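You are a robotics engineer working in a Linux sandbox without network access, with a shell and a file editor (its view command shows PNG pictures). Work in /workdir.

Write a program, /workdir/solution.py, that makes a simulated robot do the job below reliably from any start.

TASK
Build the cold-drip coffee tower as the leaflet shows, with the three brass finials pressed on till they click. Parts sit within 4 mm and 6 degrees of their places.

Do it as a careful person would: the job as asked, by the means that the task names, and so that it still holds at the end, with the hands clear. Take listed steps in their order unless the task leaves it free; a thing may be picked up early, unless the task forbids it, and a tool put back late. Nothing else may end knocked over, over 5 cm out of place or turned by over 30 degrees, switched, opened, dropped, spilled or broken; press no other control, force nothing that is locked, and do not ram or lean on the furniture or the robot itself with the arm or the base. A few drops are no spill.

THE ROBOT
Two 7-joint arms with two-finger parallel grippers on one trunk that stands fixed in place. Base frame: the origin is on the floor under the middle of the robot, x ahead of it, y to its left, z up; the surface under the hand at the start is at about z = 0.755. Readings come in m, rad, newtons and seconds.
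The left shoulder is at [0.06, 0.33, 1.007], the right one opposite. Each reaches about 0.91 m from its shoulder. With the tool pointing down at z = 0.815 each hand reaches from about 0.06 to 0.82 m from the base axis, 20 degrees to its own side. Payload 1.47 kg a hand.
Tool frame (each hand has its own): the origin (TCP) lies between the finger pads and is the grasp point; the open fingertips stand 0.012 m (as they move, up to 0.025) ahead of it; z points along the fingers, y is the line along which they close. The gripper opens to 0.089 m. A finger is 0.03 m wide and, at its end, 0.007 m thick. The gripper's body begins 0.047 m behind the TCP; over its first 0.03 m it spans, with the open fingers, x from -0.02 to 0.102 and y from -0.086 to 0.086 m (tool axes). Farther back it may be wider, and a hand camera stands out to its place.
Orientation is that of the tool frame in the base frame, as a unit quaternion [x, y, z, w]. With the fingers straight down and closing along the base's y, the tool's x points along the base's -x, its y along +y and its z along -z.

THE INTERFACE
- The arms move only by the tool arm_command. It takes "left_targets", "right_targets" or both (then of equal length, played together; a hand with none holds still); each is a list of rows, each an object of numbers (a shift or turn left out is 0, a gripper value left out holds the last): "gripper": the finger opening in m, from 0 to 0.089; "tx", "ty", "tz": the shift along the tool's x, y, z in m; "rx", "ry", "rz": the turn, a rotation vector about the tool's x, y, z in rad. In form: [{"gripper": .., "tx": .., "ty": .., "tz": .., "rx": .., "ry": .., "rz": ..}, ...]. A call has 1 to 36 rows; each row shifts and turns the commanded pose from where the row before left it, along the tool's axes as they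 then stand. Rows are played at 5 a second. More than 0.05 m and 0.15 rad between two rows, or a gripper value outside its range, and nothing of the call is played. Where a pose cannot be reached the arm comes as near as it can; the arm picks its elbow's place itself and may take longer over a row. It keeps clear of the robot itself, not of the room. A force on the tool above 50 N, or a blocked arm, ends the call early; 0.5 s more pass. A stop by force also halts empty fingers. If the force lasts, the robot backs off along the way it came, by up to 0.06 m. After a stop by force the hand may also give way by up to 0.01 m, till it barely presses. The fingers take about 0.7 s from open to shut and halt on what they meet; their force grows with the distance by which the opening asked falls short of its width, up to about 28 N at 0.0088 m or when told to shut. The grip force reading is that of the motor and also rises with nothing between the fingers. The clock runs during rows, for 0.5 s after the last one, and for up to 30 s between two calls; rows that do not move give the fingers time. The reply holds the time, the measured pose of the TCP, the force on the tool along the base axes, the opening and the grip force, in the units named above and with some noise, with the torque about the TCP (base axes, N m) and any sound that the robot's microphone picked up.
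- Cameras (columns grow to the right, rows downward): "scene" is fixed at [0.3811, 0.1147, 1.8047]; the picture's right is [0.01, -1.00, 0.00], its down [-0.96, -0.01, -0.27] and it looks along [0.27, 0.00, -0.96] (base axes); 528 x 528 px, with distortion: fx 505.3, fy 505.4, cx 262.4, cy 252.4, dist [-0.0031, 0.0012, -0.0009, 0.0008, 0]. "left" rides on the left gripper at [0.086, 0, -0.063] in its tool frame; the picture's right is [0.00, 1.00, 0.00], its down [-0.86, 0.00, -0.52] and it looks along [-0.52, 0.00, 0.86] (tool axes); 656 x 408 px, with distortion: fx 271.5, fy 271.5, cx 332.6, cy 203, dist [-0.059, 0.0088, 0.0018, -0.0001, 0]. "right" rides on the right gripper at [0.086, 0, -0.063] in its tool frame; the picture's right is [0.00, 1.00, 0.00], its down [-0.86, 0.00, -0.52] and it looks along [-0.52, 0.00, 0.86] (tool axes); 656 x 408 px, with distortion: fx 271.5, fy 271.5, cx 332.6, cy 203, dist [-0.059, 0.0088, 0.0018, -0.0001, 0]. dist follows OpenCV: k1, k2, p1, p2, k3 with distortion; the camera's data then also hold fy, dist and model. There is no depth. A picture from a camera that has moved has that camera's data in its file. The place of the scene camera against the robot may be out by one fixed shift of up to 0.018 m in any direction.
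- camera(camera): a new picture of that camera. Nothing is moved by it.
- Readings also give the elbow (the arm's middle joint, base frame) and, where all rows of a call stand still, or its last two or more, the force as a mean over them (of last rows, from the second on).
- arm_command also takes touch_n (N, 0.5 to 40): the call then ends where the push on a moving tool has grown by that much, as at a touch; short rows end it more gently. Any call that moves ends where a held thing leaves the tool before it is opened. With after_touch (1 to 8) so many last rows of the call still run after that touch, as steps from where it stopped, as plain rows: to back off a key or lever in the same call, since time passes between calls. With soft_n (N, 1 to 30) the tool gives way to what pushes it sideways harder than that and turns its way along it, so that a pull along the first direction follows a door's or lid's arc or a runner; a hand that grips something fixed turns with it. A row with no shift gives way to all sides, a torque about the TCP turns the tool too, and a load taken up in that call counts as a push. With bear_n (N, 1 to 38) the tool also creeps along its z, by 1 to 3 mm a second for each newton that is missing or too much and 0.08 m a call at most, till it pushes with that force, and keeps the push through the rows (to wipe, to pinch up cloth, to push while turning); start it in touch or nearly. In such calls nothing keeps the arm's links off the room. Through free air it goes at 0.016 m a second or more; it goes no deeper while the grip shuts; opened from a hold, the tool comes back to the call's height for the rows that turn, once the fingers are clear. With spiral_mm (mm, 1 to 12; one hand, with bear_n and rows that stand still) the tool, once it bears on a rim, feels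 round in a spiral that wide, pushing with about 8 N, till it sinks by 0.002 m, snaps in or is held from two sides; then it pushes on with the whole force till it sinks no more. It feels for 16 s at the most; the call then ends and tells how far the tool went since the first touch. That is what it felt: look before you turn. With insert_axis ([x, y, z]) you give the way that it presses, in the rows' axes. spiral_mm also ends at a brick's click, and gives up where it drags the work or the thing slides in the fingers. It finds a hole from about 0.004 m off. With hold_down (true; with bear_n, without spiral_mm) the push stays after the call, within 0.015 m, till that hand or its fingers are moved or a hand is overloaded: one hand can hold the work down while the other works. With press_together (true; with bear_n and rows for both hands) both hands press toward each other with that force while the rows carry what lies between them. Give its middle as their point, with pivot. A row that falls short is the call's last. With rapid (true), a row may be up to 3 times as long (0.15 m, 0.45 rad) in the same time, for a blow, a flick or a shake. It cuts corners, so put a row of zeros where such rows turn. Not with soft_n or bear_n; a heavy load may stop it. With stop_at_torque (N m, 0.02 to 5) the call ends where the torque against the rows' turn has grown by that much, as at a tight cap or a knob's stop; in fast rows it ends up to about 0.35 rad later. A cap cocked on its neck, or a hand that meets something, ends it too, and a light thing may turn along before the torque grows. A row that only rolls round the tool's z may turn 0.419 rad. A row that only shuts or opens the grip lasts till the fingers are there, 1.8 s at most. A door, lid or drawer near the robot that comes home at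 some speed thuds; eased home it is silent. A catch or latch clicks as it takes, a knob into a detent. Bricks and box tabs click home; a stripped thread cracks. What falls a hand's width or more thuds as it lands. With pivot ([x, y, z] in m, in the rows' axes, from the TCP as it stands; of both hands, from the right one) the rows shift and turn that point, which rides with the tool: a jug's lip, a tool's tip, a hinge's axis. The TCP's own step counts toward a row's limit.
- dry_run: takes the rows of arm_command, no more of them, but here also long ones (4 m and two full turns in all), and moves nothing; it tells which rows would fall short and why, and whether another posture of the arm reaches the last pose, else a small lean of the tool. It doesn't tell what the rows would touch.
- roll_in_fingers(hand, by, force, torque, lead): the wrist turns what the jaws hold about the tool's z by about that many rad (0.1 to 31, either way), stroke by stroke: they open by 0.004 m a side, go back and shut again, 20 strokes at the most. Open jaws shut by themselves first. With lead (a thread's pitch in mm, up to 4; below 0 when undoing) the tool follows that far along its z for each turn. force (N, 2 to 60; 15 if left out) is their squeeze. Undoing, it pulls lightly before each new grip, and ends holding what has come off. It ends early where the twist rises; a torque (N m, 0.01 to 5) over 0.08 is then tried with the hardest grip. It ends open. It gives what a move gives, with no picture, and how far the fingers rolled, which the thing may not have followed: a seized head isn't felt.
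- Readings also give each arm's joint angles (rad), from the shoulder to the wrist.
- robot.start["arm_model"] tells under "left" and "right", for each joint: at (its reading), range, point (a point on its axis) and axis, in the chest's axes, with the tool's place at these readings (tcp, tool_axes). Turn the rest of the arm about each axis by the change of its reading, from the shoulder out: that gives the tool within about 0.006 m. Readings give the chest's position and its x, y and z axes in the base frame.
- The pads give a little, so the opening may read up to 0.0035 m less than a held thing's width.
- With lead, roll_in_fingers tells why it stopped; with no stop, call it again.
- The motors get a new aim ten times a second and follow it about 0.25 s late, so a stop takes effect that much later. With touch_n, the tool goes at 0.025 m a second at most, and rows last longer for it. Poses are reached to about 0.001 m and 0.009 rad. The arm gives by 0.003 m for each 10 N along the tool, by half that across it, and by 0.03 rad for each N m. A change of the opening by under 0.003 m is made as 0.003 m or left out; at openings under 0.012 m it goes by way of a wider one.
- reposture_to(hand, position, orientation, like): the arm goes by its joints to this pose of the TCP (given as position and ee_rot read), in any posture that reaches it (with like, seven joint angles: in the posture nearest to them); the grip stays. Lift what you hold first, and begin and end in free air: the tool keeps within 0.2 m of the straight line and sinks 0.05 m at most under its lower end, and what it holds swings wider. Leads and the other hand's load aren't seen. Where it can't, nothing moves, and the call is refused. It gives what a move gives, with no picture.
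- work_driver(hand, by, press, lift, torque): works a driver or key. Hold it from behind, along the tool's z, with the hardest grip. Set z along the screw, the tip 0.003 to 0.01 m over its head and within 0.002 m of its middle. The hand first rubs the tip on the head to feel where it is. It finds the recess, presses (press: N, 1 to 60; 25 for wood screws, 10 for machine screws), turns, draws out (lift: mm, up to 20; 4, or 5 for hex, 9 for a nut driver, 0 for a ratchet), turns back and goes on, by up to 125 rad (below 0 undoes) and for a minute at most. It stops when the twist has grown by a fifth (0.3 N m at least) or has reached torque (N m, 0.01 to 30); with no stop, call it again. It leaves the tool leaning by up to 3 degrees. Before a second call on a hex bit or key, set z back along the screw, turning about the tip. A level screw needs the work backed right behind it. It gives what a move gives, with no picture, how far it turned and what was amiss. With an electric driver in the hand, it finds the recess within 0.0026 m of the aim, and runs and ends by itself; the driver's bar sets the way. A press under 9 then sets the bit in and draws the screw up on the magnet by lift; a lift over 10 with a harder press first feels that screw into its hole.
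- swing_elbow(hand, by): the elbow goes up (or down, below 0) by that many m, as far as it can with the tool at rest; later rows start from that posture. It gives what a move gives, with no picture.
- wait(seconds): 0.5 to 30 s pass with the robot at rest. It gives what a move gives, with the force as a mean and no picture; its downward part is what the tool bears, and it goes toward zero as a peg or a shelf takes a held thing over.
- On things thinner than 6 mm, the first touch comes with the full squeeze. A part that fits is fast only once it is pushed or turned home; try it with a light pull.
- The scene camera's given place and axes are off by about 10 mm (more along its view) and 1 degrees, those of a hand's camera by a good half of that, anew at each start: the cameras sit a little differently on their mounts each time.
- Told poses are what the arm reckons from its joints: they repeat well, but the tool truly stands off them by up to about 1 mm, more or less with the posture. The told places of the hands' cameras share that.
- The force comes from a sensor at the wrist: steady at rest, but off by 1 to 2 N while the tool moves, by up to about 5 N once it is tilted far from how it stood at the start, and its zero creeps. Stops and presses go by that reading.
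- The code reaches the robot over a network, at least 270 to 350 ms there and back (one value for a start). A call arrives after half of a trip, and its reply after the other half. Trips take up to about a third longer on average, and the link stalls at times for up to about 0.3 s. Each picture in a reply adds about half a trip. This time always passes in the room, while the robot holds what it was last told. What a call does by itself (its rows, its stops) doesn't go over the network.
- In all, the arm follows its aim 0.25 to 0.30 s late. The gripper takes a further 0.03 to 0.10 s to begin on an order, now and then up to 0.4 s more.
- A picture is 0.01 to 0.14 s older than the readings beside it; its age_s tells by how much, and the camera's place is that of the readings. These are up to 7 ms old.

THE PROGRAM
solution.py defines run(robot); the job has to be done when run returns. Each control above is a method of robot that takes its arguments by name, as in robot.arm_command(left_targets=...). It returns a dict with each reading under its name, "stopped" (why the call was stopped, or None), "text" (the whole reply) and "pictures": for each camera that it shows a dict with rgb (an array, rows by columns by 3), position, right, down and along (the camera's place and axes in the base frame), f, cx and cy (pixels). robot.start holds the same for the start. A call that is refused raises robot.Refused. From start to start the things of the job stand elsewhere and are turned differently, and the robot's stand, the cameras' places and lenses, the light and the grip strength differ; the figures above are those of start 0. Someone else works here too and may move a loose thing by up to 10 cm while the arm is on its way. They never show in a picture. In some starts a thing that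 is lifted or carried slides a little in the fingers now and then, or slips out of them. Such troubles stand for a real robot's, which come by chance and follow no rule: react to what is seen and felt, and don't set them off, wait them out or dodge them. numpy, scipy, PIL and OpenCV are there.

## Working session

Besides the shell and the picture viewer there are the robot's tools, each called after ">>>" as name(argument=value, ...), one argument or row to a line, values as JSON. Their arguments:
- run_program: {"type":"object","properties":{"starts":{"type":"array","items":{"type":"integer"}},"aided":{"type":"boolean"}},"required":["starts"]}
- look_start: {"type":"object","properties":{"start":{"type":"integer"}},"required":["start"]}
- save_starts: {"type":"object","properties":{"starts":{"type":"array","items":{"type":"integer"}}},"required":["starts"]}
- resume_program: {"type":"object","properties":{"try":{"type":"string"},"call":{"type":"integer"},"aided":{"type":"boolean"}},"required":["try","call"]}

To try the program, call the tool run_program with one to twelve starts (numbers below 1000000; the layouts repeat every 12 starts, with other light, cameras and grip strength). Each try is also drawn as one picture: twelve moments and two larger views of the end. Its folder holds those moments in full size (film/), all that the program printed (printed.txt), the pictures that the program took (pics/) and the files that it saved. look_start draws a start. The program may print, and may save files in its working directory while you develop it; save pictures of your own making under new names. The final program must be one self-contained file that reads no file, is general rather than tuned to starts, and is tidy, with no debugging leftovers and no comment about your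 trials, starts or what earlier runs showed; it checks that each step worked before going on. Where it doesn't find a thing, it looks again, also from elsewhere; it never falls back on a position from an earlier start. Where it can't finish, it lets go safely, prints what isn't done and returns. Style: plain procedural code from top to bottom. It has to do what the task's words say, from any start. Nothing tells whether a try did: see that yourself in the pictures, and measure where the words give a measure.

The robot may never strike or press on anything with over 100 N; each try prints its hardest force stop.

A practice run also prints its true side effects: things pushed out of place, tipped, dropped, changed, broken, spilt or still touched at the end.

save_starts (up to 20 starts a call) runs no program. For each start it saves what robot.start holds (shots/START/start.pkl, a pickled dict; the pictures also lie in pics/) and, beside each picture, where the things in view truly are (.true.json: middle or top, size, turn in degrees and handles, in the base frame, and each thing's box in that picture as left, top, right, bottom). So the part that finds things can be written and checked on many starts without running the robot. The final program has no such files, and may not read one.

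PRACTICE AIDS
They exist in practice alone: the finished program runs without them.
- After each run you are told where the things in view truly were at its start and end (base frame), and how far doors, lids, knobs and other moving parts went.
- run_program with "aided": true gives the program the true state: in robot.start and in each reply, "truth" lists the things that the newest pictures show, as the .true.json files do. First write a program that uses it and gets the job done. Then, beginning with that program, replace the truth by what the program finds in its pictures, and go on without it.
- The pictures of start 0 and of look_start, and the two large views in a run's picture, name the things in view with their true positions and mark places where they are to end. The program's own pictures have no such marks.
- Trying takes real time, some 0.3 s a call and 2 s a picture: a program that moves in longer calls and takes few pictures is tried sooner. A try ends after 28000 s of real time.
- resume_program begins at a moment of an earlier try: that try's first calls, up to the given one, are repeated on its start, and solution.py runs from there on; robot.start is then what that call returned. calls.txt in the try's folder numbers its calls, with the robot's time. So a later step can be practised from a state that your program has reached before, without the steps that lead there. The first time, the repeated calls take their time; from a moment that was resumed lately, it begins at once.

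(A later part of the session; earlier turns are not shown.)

```bash
cd /workdir && cat src/b_motion.py
```

```text
# ---------------------------------------------------------------- moving

RIG = {}
THINGS = []
PARK = {"left": np.array([0.45, 0.45, 1.05, 0, 25 * DEG]), "right": np.array([0.45, -0.45, 1.05, 0, 25 * DEG])}
PARK_JOINTS = [-0.33, -0.55, 0, 2.45, 0.17, 0.83, -0.45]
STILL = {"tz": 0.0}
DEAD_BAND = np.diag([0.0005] * 3 + [0.004] * 3) ** 2


def reading(hand, name):
    return RIG["now"][hand + "_" + name]


def tool(hand):
    return pose(reading(hand, "position"), Rotation.from_quat(reading(hand, "ee_rot")).as_rotvec())


def stance_of(T):
    return np.array([*T[:3, 3], wrap(azimuth(T[:3, 1]) + math.pi / 2), math.atan2(T[2, 0], -T[2, 2])])


def along(stances, step, swing):
    """The stances on the way through the given ones, at most a step and a swing apart."""
    way = []
    for a, b in zip(stances, stances[1:]):
        count = math.ceil(max(np.linalg.norm((b - a)[:3]) / step, np.linalg.norm((b - a)[3:]) / swing, 1e-6))
        way += list(np.linspace(a, b, count + 1)[1:])
    return way


def play(hand, rows, **options):
    """Plays rows; tells whether they ran to their end."""
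    for first in range(0, len(rows), 36):
        RIG["now"] = RIG["robot"].arm_command(**{hand + "_targets": rows[first:first + 36]}, **options)
        if RIG["now"]["stopped"]:
            return False
    return True


def track_aim(hand, aim, finished):
    """Rows add to the commanded pose, which readings show only within a dead band: a Kalman filter follows it."""
    reached, moved = tool(hand), aim[:3, 3] - RIG[hand]["aim"][:3, 3]
    off = np.r_[reached[:3, 3] - aim[:3, 3], aim[:3, :3] @ turn_between(aim, reached)]
    lever = np.eye(6)
    lever[:3, 3:] = np.cross(np.eye(3), -moved)
    drift = 0.0002 + 0.001 * np.linalg.norm(moved) + (0 if finished else 0.0005)
    doubt = lever @ RIG[hand]["doubt"] @ lever.T + np.diag([drift] * 3 + [0.0005] * 3) ** 2
    if np.linalg.norm(off[:3]) > 0.006 or np.linalg.norm(off[3:]) > 0.04:
        doubt = doubt + 400 * DEAD_BAND
    gain = doubt @ np.linalg.inv(doubt + DEAD_BAND)
    change = gain @ off
    RIG[hand]["aim"] = shifted(aim @ pose(turn=aim[:3, :3].T @ change[3:]), change[:3])
    RIG[hand]["doubt"] = doubt - gain @ doubt


def glide(hand, stances, step=0.035, settle=2, opening=None, pressing=False, **options):
    """Moves through the stances in straight lines; tells whether nothing stopped it."""
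    aim, rows = RIG[hand]["aim"], []
    corners = [stance_of(aim), *stances]
    for stance in along(corners, step, 0.13):
        goal = tool_pose(stance)
        change = [*(inverse(aim) @ goal)[:3, 3], *turn_between(aim, goal)]
        rows.append(dict(zip(("tx", "ty", "tz", "rx", "ry", "rz"), map(float, change))))
        aim = goal
    if opening is not None:
        rows[0]["gripper"] = float(opening)
    finished = play(hand, rows + [STILL] * settle, **options)
    if not finished:
        way = np.array([corners[0], *along(corners, 0.0003, 0.003)])
        aim = tool_pose(way[np.linalg.norm((way - stance_of(tool(hand))) * (1, 1, 1, 0.1, 0.1), axis=1).argmin()])
    if pressing and finished:
        RIG[hand]["aim"] = aim
    else:
        track_aim(hand, aim, finished)
    return finished


def set_fingers(hand, opening):
    play(hand, [{"gripper": float(np.clip(opening, 0, 0.089))}, STILL])


def reposture(hand):
    """Takes the parked stance with the elbow up and the wrist straight."""
    place = tool_pose(PARK[hand])
    RIG["now"] = RIG["robot"].reposture_to(hand=hand, position=place[:3, 3].tolist(), like=PARK_JOINTS,
                                           orientation=Rotation.from_matrix(place[:3, :3]).as_quat().tolist())
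    RIG[hand].update(aim=tool(hand), doubt=DEAD_BAND)


# ---------------------------------------------------------------- planning

def obstacles(*without):
    return np.vstack([points_of(thing) for thing in THINGS if not any(thing is other for other in without)])


def strain(hand, stance):
    """How awkward a stance is for the arm: 0 is easy, above 1 it is out of the question."""
    stretch, roll, bend, spin = arm_posture(hand, tool_pose(stance))[:4]
    return max(0, (stretch - 0.88) / 0.095, (roll - 0.9) / 0.7, (0.65 - bend) / 0.4, (abs(spin) - 1.7) / 0.9)


def room(hand, stance, boxes, points):
    """The least distance of hand and forearm from the points."""
    T = tool_pose(stance)
    near = apply(inverse(T), points)
    near = near[(np.abs(near[:, :2] - (0.03, 0)) < 0.13).all(axis=1) & (near[:, 2] < 0.07)]
    wrist, elbow = arm_posture(hand, T)[4:]
    share = np.clip((points - wrist) @ (elbow - wrist) / 0.123, 0, 1)
    forearm = np.linalg.norm(points - wrist - share[:, None] * (elbow - wrist), axis=1).min(initial=1) - 0.075
    return min(box_distance(boxes, near), forearm, 0.04)


def route(hand, goal, opening, load=None):
    """Stances that lead to the goal on a low, clear way; the load is the thing in the hand."""
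    start, boxes, points = stance_of(RIG[hand]["aim"]), hand_boxes(opening), obstacles(load)
    tree = cKDTree(points)
    carried = apply(load["grip"], SHAPES[load["kind"]]["points"]) if load else np.zeros((1, 3))

    def margin(stance):
        gap = tree.query(apply(tool_pose(stance), carried), distance_upper_bound=0.04)[0].min()
        return min(gap, room(hand, stance, boxes, points))

    ends = [(stance, margin(stance), strain(hand, stance)) for stance in (start, goal)]
    ways = [[goal]]
    for height in np.arange(min(start[2], goal[2]), max(start[2], goal[2], 1.0) + 0.2, 0.025):
        first, last = (raised(stance, max(0, height - stance[2])) for stance in (start, goal))
        ways.append([first, last, goal])
        for back, upright in ((0.0, 0.4), (0.1, 1), (0.1, 0.4), (0.18, 0.4)):
            middle = (first + last) / 2 * (1, 1, 1, 1, upright) - (back, 0, 0, 0, 0)
            ways.append([first, middle, last, goal])
    best = (math.inf, None)
    for length, way in sorted(((len(along([start, *way], 0.01, 0.04)), way) for way in ways), key=lambda pair: pair[0]):
        cost = length * 0.01
        for stance in along([start, *way], 0.02, 0.12):
            if cost >= best[0]:
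                break
            wanted = min(0.025, *(gap + 0.15 * np.linalg.norm((stance - end)[:2]) for end, gap, _ in ends))
            allowed = max(0.9, *(awkward for _, _, awkward in ends))
            cost = max(cost, length * 0.01 + 150 * (wanted - 0.002 - margin(stance)) + 5 * max(0, strain(hand, stance) - allowed),
                       length * 0.01 + 5 * (strain(hand, stance) - allowed))
        if cost < best[0]:
            best = (cost, way)
    return best[1]


def travel(hand, goal, opening=None, load=None):
    width = max(reading(hand, "width"), opening or 0)
    return glide(hand, route(hand, goal, width, load), opening=opening, settle=3)


def park(hand):
    travel(hand, PARK[hand])
    if np.abs(np.subtract(reading(hand, "joint angles"), PARK_JOINTS)).max() > 0.45:
        reposture(hand)


# Width where the fingers take a part, lowest height for a fingertip, and the middle of the contact; in mm.
GRIPS = {"carafe": (56, 26, 43), "dark post": (22, 68, 86), "pale post": (22, 60, 78), "bracket": (20, 1.5, 10),
         "chamber": (52, 30, 48), "filter": (12.6, 50, 60), "finial": (19, 3, 11), "nozzle": (26.4, 27, 35),
         "reservoir": (56, 38, 56), "lid": (16, 14, 21)}


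def grasp(kind, place, heading, tilt):
    """The stance that takes an upright part whose foot is at the place; a bracket is taken by the arm behind its hub."""
    width, floor, middle = np.array(GRIPS[kind]) * MM
    rise = middle - floor
    ahead = (min(rise / math.tan(max(tilt, 1e-6)), 0.031 / math.cos(tilt) - rise * math.tan(tilt)) - rise * math.tan(tilt)) / 2
    corner = place + floor * UP - level(heading) * (ahead + (0.0426 if kind == "bracket" else 0))
    axes = tool_pose([0, 0, 0, heading, tilt])[:3, :3]
    return np.array([*(corner + axes @ (0.0155, 0, -fingertip(width))), heading, tilt])


def best_grasp(hand, kind, at, tilt, lift, spare, points):
    """The cost and stance of the best way to hold a part at a pose, coming down from lift above it."""
    boxes = hand_boxes(GRIPS[kind][0] * MM + 2 * spare)
    points = points[(points[:, 2] > at[2, 3] + (GRIPS[kind][1] - 1) * MM) & (np.abs(points - at[:3, 3]) < 0.4).all(axis=1)]
    out = azimuth(at[:3, 3] - SHOULDER[hand])
    if kind == "bracket":
        headings = [wrap(azimuth(at[:3, 0]) + third + math.pi) for third in THIRDS]
    else:
        headings = np.clip(out + np.arange(-120, 121, 10) * DEG, -165 * DEG, 165 * DEG)
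    choices = []
    for heading in headings:
        stance = grasp(kind, at[:3, 3], heading, tilt)
        awkward = max(strain(hand, stance), strain(hand, raised(stance, lift)))
        choices.append((awkward ** 2 + 20 * max(0, awkward - 1) + 0.1 * (heading - out) ** 2, stance))
    best = (math.inf, None)
    for cost, stance in sorted(choices, key=lambda pair: pair[0]):
        if cost < best[0]:
            gap = min(room(hand, raised(stance, up), boxes, points) for up in (0, 0.02, 0.045, max(lift, 0.07)))
            cost += (max(0, 0.018 - gap) / 0.012) ** 2 + 3000 * max(0, 0.002 - gap)
            best = min(best, (cost, stance), key=lambda pair: pair[0])
    return best


def plan_transfer(part, seat, lift):
    """The hand, and its stances at the part and at the seat."""
    kind, points, best = part["kind"], obstacles(part), (math.inf,)
    for hand in HANDS:
        for tilt in np.arange(24 if kind == "bracket" else 0, 61, 6) * DEG:
            cost = 0.8 * (tilt - 15 * DEG) ** 2 + (0 if (hand == "left") == (part["pose"][1, 3] > seat[1, 3]) else 0.5)
            if cost >= best[0]:
                continue
            placing, place = best_grasp(hand, kind, seat, tilt, lift, 0.004, points)
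            if cost + placing >= best[0]:
                continue
            picking, pick = best_grasp(hand, kind, part["pose"], tilt, 0.07, 0.009, points)
            best = min(best, (cost + placing + picking, hand, pick, place), key=lambda plan: plan[0])
    return best
```

```bash
cd /workdir && cat dev/truthlib.py dev/aided1.py dev/common.py dev/show.py dev/view.py dev/meas.py; cat dev/mock.py
```

```text
NAMES = {"tower base": "base", "dark post": "dark post", "pale post": "pale post", "tower bracket": "bracket", "amber carafe": "carafe",
         "coffee chamber": "chamber", "ceramic filter": "filter", "drip nozzle": "nozzle", "water reservoir": "reservoir",
         "reservoir lid": "lid", "brass finial": "finial"}


def from_truth(t):
    kind = NAMES[t["name"]]
    c = np.array(t["centre"], float)
    yaw = (t["yaw"] + 90) * DEG
    T = pose((c[0], c[1], t["foot_top_z"][0]), yaw * UP)
    if kind == "bracket":
        T[:3, 3] -= 0.01625 * level(yaw)
    return {"kind": kind, "pose": T, "tilt": t["tilt"], "centre": c}


def world_from_truth(truth):
    things = [from_truth(t) for t in truth if t["name"] in NAMES]
    return things


def full_world(truth):
    things = world_from_truth(truth)
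    chamber = [t for t in things if t["kind"] == "chamber"][0]["pose"][:3, 3]
    base = [t for t in things if t["kind"] == "base"][0]["pose"][:3, 3]
    filt = [t for t in things if t["kind"] == "filter"][0]["pose"][:3, 3]
    lid = [t for t in things if t["kind"] == "lid"][0]["pose"][:3, 3]
    fin = [t for t in things if t["kind"] == "finial"][0]["pose"][:3, 3]
    row = unit(lid - filt)
    things += [{"kind": "finial", "pose": pose(fin + row * 0.05 * k), "tilt": 0} for k in (1, 2)]
    things.append({"kind": "holder", "pose": pose((lid + filt) / 2)})
    things.append({"kind": "leaflet", "pose": pose((base[0] + 0.135, base[1], TABLE))})
    return things


# kind, places on the base (mm), height of the foot (mm), how deep it goes on or in (mm)
STEPS = [("carafe", [(0, 0)], 24, 5), ("dark post", PINS, 24, 16), ("bracket", [(0, 0)], 124, 24), ("chamber", [(0, 0)], 122, 12),
         ("filter", [(0, 0)], 138, 52), ("pale post", PINS, 134, 14), ("bracket", [(0, 0)], 226, 24), ("finial", PINS, 236, 14),
         ("nozzle", [(0, 0)], 214, 22), ("reservoir", [(0, 0)], 241, 14), ("lid", [(0, 0)], 321, 6)]


import pickle, time
PICS = []


def log(tag, hand, want=None):
    now = RIG["now"]
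    T = tool(hand)
    extra = {k: v for k, v in now.items() if not k.startswith(("left_", "right_", "chest", "left j", "right j", "stopped in")) and k not in ("text", "truth", "pictures", "time") and v is not None}
    extra = {k: str(v)[:18] if "as much as was asked" in str(v) else v for k, v in extra.items()}
    err = "" if want is None else "err %s %s" % (np.round((T[:3, 3] - want[:3]) * 1000, 1), np.round(turn_between(tool_pose(want), T), 3))
    print("%6.1f %-9s %-5s" % (now["time"], tag, hand), np.round(T[:3, 3], 4), err, "F", reading(hand, "contact_force"), "M", reading(hand, "moment"), "w", reading(hand, "width"),
          reading(hand, "finger_force"), "q", np.round(reading(hand, "joint angles"), 2).tolist(), extra, flush=True)


def snap(cam, tag):
    r = RIG["robot"].camera(camera=cam)
    PICS.append(dict(tag=tag, cam=cam, pic=r["pictures"][cam], truth=r.get("truth"), things=[dict(t) for t in THINGS],
                     read={k: v for k, v in RIG["now"].items() if k not in ("pictures", "text", "truth")}))
    return r.get("truth")


def near_truth(truth, kind, place):
    c = [t for t in world_from_truth(truth) if t["kind"] == kind]
    return min(c, key=lambda t: np.linalg.norm(t["centre"] - place)) if c else None


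def moved(part, truth):
    kind = part["kind"]
    others = [t for t in THINGS if t["kind"] == kind and t is not part]
    c = [t for t in world_from_truth(truth) if t["kind"] == kind and all(np.linalg.norm(t["pose"][:3, 3] - o["pose"][:3, 3]) > 0.006 for o in others)]
    if not c:
        print("   no truth")
        return kind != "finial"
    t = min(c, key=lambda t: np.linalg.norm(t["pose"][:3, 3] - part["pose"][:3, 3]))
    d = np.linalg.norm(t["pose"][:3, 3] - part["pose"][:3, 3])
    if d > 0.003:
        print("   MOVED", t["centre"], t["tilt"], d)
        part["pose"], part["tilt"] = t["pose"], t["tilt"]
        return True
    return False


def tell(truth, kind, seat):
    t = near_truth(truth, kind, seat[:3, 3] + UP * SHAPES[kind]["height"] / 2)
    print("   truth", t and (np.round(1000 * (t["pose"][:3, 3] - seat[:3, 3]), 1), t["tilt"]))
    return t


def install(kind, seat, depth, n):
    free = [t for t in THINGS if t["kind"] == kind and not t.get("done")]
    part = min(free, key=lambda t: np.linalg.norm(t["pose"][:3, 3] - seat[:3, 3]))
    width = GRIPS[kind][0] * MM
    for attempt in range(5):
        if part.get("tilt", 0) > 10:
            print("lying", kind)
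            for h in (-50, 20, 70):
                st = np.array([*part["centre"][:2], 0.93, h * DEG, 5 * DEG])
                hand = HANDS[int(st[1] < 0)]
                park(HANDS[hand == "left"])
                travel(hand, st, opening=0.07); snap(hand, "%d lying" % n)
            return False
        cost, hand, pick, place = plan_transfer(part, seat, depth + 0.012)
        print("==", n, kind, hand, "cost %.2f tilt %.0f headings %.0f %.0f" % (cost, pick[4] / DEG, pick[3] / DEG, place[3] / DEG), np.round(part["pose"][:3, 3], 4), np.round(seat[:3, 3], 4))
        other = HANDS[hand == "left"]
        if np.linalg.norm(tool(other)[:3, 3] - PARK[other][:3]) > 0.02:
            park(other); log("park", other, PARK[other])
        travel(hand, raised(pick, 0.07), opening=width + 0.02); log("above", hand, raised(pick, 0.07))
        if moved(part, snap(hand, "%d above" % n)):
            moved(part, snap("scene", "%d moved" % n))
            continue
        glide(hand, [pick], step=0.005, touch_n=6); log("down", hand, pick)
        if moved(part, snap(hand, "%d down" % n)):
            glide(hand, [raised(pick, 0.1)])
            moved(part, snap(hand, "%d moved" % n))
            continue
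        set_fingers(hand, max(0, width - 0.01)); log("shut", hand, pick)
        part["grip"] = inverse(tool(hand)) @ part["pose"]
        if kind == "bracket":
            part["grip"] = inverse(tool_pose(place)) @ seat
        glide(hand, [raised(pick, 0.025)], step=0.009); log("lifted", hand)
        truth = snap(hand, "%d lifted" % n)
        tell(truth, kind, part["pose"])
        hover = raised(place, depth + 0.012)
        if reading(hand, "width") > width - 0.004:
            travel(hand, hover, load=part); log("hover", hand, hover)
            truth = snap(hand, "%d hover" % n)
            t = tell(truth, kind, seat)
        if reading(hand, "width") > width - 0.004:
            break
        print("LOST", RIG["now"]["text"])
        glide(hand, [raised(stance_of(tool(hand)), 0.05)], opening=0.089)
        moved(part, snap(hand, "%d lost" % n))
        park(hand)
        moved(part, snap(hand, "%d lost" % n))
        moved(part, snap("scene", "%d lost" % n))
    else:
        return False
    off = t["pose"][:3, 3] - seat[:3, 3] - UP * (depth + 0.012) if t else np.zeros(3)
    if t:
        print("   in hand", np.round(1000 * (t["pose"][:3, 3] - (tool(hand) @ part["grip"])[:3, 3]), 1), t["tilt"])
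    if 0.0025 < np.linalg.norm(off) < 0.025:
        print("SLID", off, t["tilt"])
        place = place - np.r_[off, 0, 0]
        glide(hand, [raised(place, depth + 0.012)]); snap(hand, "%d slid" % n)
    glide(hand, [raised(place, -0.005)], step=0.003, settle=0, touch_n=4); log("touch", hand, place)
    tell(snap(hand, "%d touch" % n), kind, seat)
    if kind == "finial":
        touched = stance_of(RIG[hand]["aim"]); zero = reading(hand, "contact_force")[2]
        for k in range(1, 14):
            ok = glide(hand, [raised(touched, -0.004 * k)], step=0.002, settle=1, pressing=True); log("press", hand, place)
            if not ok or reading(hand, "contact_force")[2] - zero > 38 or RIG["now"].get("heard"):
                print(RIG["now"]["text"][-200:])
                break
        tell(snap(hand, "%d pressed" % n), kind, seat)
        glide(hand, [raised(touched, -0.001)], step=0.01, pressing=True); log("eased", hand, place)
    set_fingers(hand, width + 0.009); log("open", hand, place)
    part["pose"], part["done"] = seat, True
    up = raised(stance_of(RIG[hand]["aim"]), SHAPES[kind]["height"] - GRIPS[kind][1] * MM + 0.02)
    glide(hand, [up], step=0.015); log("up", hand, up)
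    tell(snap(hand, "%d after" % n), kind, seat)
    return True


def run(robot):
    RIG.update(robot=robot, now=robot.start)
    try:
        for hand in HANDS:
            RIG[hand] = {"aim": tool(hand)}
        THINGS[:] = full_world(robot.start["truth"])
        for hand in HANDS:
            reposture(hand); log("repost", hand, PARK[hand])
            play(hand, [STILL] * 2); snap(hand, "park")
        snap("scene", "scene")
        for hand, side in (("left", 1), ("right", -1)):
            for k, (x, y, z, h, t) in enumerate([(0.6, 0.36, 1.0, 45, 15), (0.6, 0.2, 1.0, -70, 15), (0.58, 0.06, 0.95, -25, 20)]):
                st = np.array([x, y * side, z, h * DEG * side, t * DEG])
                travel(hand, st); log("survey", hand, st); snap(hand, "survey%d" % k)
            park(hand); log("park", hand, PARK[hand])
        base = [t for t in THINGS if t["kind"] == "base"][0]
        n = 0
        for kind, places, z, depth in STEPS:
            for at in places:
                n += 1
                if not install(kind, base["pose"] @ pose(np.array([*at, z]) * MM), depth * MM, n):
                    return
        for hand in HANDS:
            park(hand); log("park", hand)
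        snap("scene", "end")
    finally:
        pickle.dump(PICS, open("pics.pkl", "wb"))
import sys,pickle,json,glob,time,math
import numpy as np
np.set_printoptions(suppress=True,linewidth=200,precision=4)
def load(*names):
    g={}
    exec(compile(''.join(open('/workdir/'+n).read() for n in names),'built','exec'),g)
    return g
import sys; sys.path.insert(0,'dev')
import pickle
from view import sheet
P=pickle.load(open('runs/%s/pics.pkl'%sys.argv[1],'rb'))
cols=int(sys.argv[2]); scale=float(sys.argv[3]); tags=sys.argv[4:]
sel=[p for t in tags for p in P if p['tag']==t]
sheet([p['pic']['rgb'] for p in sel],cols,'v/a.png',scale,[p['cam']+' '+p['tag'] for p in sel])
import sys,pickle,numpy as np,cv2
def sheet(ims,cols,out,scale=1.0,labels=None):
    ims=[cv2.resize(np.ascontiguousarray(i),None,fx=scale,fy=scale,interpolation=cv2.INTER_CUBIC if scale>=1 else cv2.INTER_AREA) for i in ims]
    h=max(i.shape[0] for i in ims);w=max(i.shape[1] for i in ims)
    rows=(len(ims)+cols-1)//cols
    W=np.zeros((rows*h,cols*w,3),np.uint8)
    for k,i in enumerate(ims):
        if i.ndim==2: i=np.dstack([i]*3)
        i=i.copy()
        if labels: cv2.putText(i,str(labels[k]),(4,16),0,0.5,(0,255,0),1,cv2.LINE_AA)
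        W[(k//cols)*h:(k//cols)*h+i.shape[0],(k%cols)*w:(k%cols)*w+i.shape[1]]=i
    cv2.imwrite(out,W[...,::-1])
import sys; sys.path.insert(0,'dev')
from ba0 import *
from view import sheet
np.set_printoptions(suppress=True,linewidth=200)
def proj(pic,R,c,P):
    q=(np.asarray(P)-c)@R; x=q[...,0]/q[...,2]; y=q[...,1]/q[...,2]; k1,k2,p1,p2,k3=pic['dist']; r=x*x+y*y; g=1+r*(k1+r*(k2+r*k3))
    return np.stack([pic['f']*(x*g+2*p1*x*y+p2*(r+2*x*x))+pic['cx'],pic['fy']*(y*g+p1*(r+2*y*y)+2*p2*x*y)+pic['cy']],-1)
def unproj(pic,R,c,o,u,v,ur,vr,ppm=8,grid=5):
    a=np.arange(ur[0],ur[1],1/ppm); b=np.arange(vr[1],vr[0],-1/ppm)
    P=np.array(o)+(a[None,:,None]*np.array(u)+b[:,None,None]*np.array(v))/1000
    uv=proj(pic,R,c,P).astype(np.float32)
    im=cv2.remap(pic['rgb'],uv[...,0],uv[...,1],cv2.INTER_CUBIC); g=im.copy()
    for t in range(-300,300,grid):
        col=(0,255,0) if t%(2*grid)==0 else (0,160,255)
        if ur[0]<=t<ur[1]:
            X=int((t-ur[0])*ppm); cv2.line(g,(X,0),(X,im.shape[0]),col,1)
        if vr[0]<t<=vr[1]:
            Y=int((vr[1]-t)*ppm); cv2.line(g,(0,Y),(im.shape[1],Y),col,1)
    im=cv2.addWeighted(im,0.7,g,0.3,0)
    for t in range(-300,300,2*grid):
        if ur[0]<=t<ur[1]: cv2.putText(im,str(t),(int((t-ur[0])*ppm)+2,im.shape[0]-4),0,0.4,(0,255,255),1)
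        if vr[0]<t<=vr[1]: cv2.putText(im,str(t),(2,int((vr[1]-t)*ppm)-2),0,0.4,(0,255,255),1)
    return im
def side(pic,x,o,ur,vr,ppm=8):
    R,c=fixed(pic,x); d=np.array(o)-c; d[2]=0; d/=np.linalg.norm(d)
    return unproj(pic,R,c,o,[d[1],-d[0],0],[0,0,1],ur,vr,ppm)
def top(pic,x,o,r,ppm=8):
    R,c=fixed(pic,x); return unproj(pic,R,c,o,[0,-1,0],[1,0,0],(-r,r),(-r,r),ppm)
X={'right':np.array([2.39,3.46,6.41,0.1,1.8,-5.8])/1000,'left':np.array([-1.99,-0.55,-6.16,-10.3,4.4,-2.5])/1000}
if __name__=='__main__':
    P=pickle.load(open('runs/004_start2/pics.pkl','rb'))+pickle.load(open('runs/003_start2/pics.pkl','rb'))
    d={(p['cam'],p['tag']):p for p in P}
    g=lambda h,t:(d[h,t]['pic'],X[h])
    sheet([side(*g('right','noz2'),[0.432,-0.247,0.755],(-30,30),(-5,50),8),
           side(*g('right','tray3'),[0.66,-0.2,0.76],(-35,35),(-15,100),6),
           side(*g('right','tray3'),[0.66,-0.29,0.76],(-35,35),(-15,100),6),
           side(*g('right','tray3'),[0.66,-0.38,0.76],(-35,35),(-15,100),6),
           side(*g('right','noz2'),[0.525,-0.205,0.76],(-35,35),(-15,100),6),
           side(*g('right','noz1'),[0.582,-0.245,0.76],(-20,20),(-15,40),10),
           side(*g('left','post1'),[0.629,0.244,0.76],(-35,35),(-10,130),5),
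           side(*g('right','base2'),[0.606,0.007,0.755],(-90,0),(-10,60),5),
           ],4,'v/a.png')
    p=d['left','side20']; R,c=fixed(p['pic'],X['left']); Rt=Rot.from_quat(p['read']['right_ee_rot']).as_matrix()
    a=unproj(p['pic'],R,c,p['read']['right_position'],Rt[:,0],-Rt[:,2],(-100,120),(-40,260),3,10)
    sheet([a,top(*g('left','br1'),[0.5443,0.2586,0.77],85,5),top(*g('right','cal6'),[0.606,0.007,0.78],95,4.5)],3,'v/b.png')
import sys; sys.path.insert(0,'dev')
from common import *
from scipy.spatial.transform import Rotation as Rot
import os
os.makedirs('/tmp/mock',exist_ok=True)
g=load('solution.py')
class R:
    def __init__(s,n):
        s.start=pickle.load(open(f'/workdir/shots/{n}/start.pkl','rb')); s.start['truth']=json.load(open(f'/workdir/shots/{n}/pics/000_scene.true.json'))['things']
        s.r={k:v for k,v in s.start.items() if k not in('arm_model',)}; s.r['text']=''
    def reposture_to(s,hand,position,orientation,like):
        s.r[hand+'_position']=position; s.r[hand+'_ee_rot']=orientation; s.r[hand+'_joint angles']=like; return s.r
    def arm_command(s,left_targets=None,right_targets=None,**k):
        h='left' if left_targets else 'right'; rows=left_targets or right_targets
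        p=np.array(s.r[h+'_position']); Q=Rot.from_quat(s.r[h+'_ee_rot'])
        assert len(rows)<=36
        for r in rows:
            t=[r.get(k,0) for k in('tx','ty','tz')]; w=[r.get(k,0) for k in('rx','ry','rz')]
            assert np.linalg.norm(t)<=.05 and np.linalg.norm(w)<=.15,(t,w)
            p=p+Q.apply(t); Q=Q*Rot.from_rotvec(w); s.r['time']+=.2
            if 'gripper' in r: s.r[h+'_width']=r['gripper']+.009
        s.r['time']+=.8
        s.r[h+'_position']=p; s.r[h+'_ee_rot']=Q.as_quat(); return s.r
    def camera(s,camera): return s.start
r=R(int(sys.argv[1])); os.chdir('/tmp/mock')
t=time.time(); g['run'](r); print(time.time()-t)
```

View /workdir/start0/pics/000_scene.png

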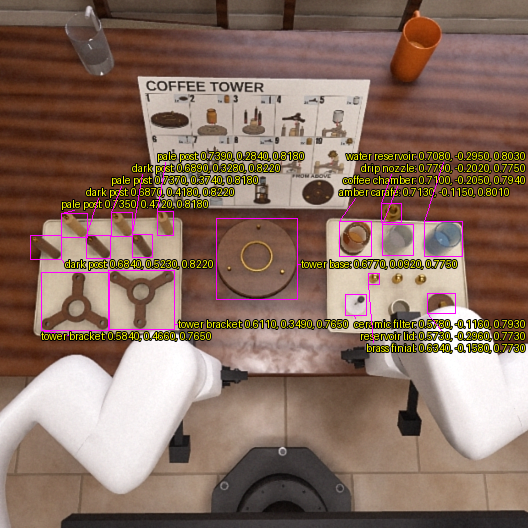

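```bash
cd /workdir && python dev/show.py 007_start6 2 1.0 park survey0 survey1 survey2
```

```text
(no output)
```

View /workdir/v/a.png

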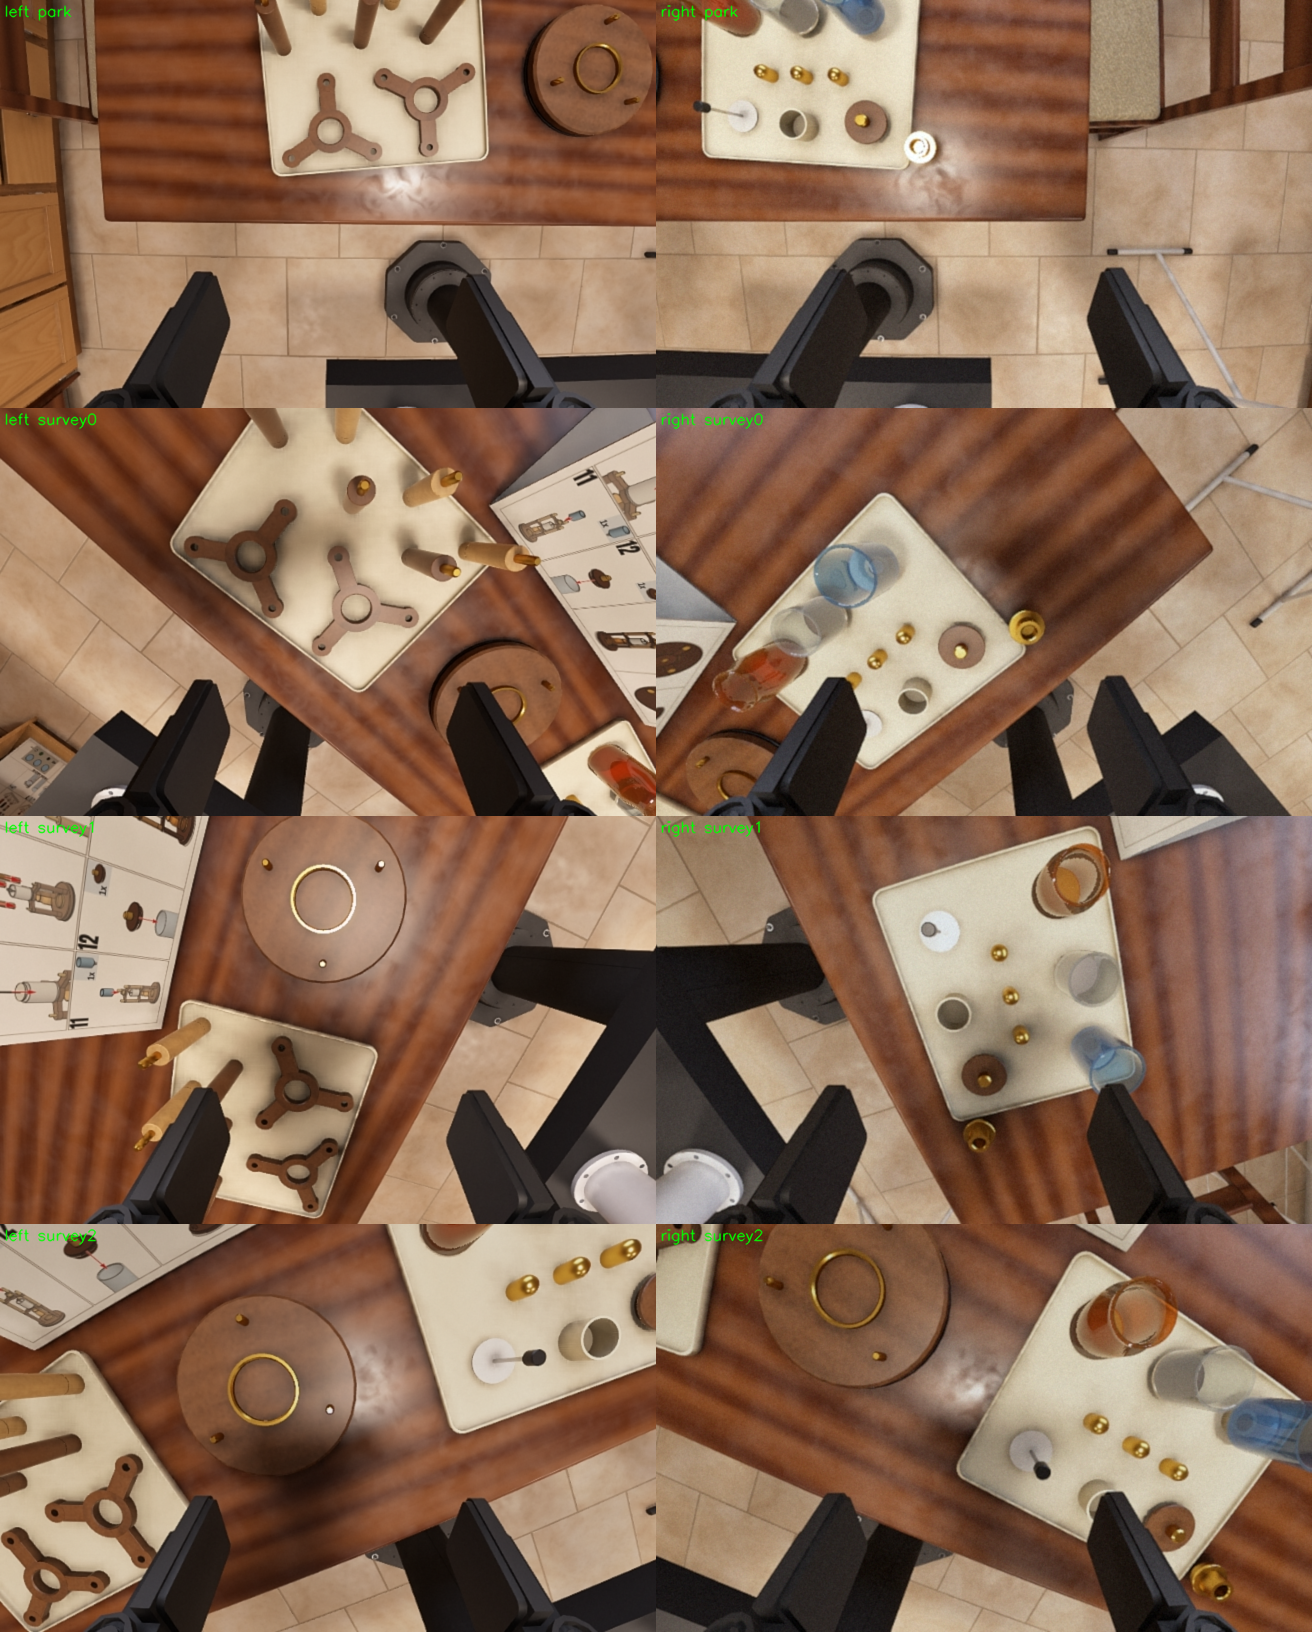

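```bash
cd /workdir && python dev/show.py 007_start6 3 0.8 "1 above" "1 down" "1 hover" "2 above" "2 down" "2 hover" "5 above" "5 down" "5 hover" "6 above" "6 down" "6 hover" "7 above" "7 down" "7 hover" && cp v/a.png v/b.png && python dev/show.py 007_start6 3 0.8 "8 above" "8 down" "8 hover" "12 above" "12 down" "12 hover" "15 above" "15 down" "15 hover" "16 above" "16 down" "16 hover" "17 above" "17 down" "17 hover"
```

```text
(no output)
```

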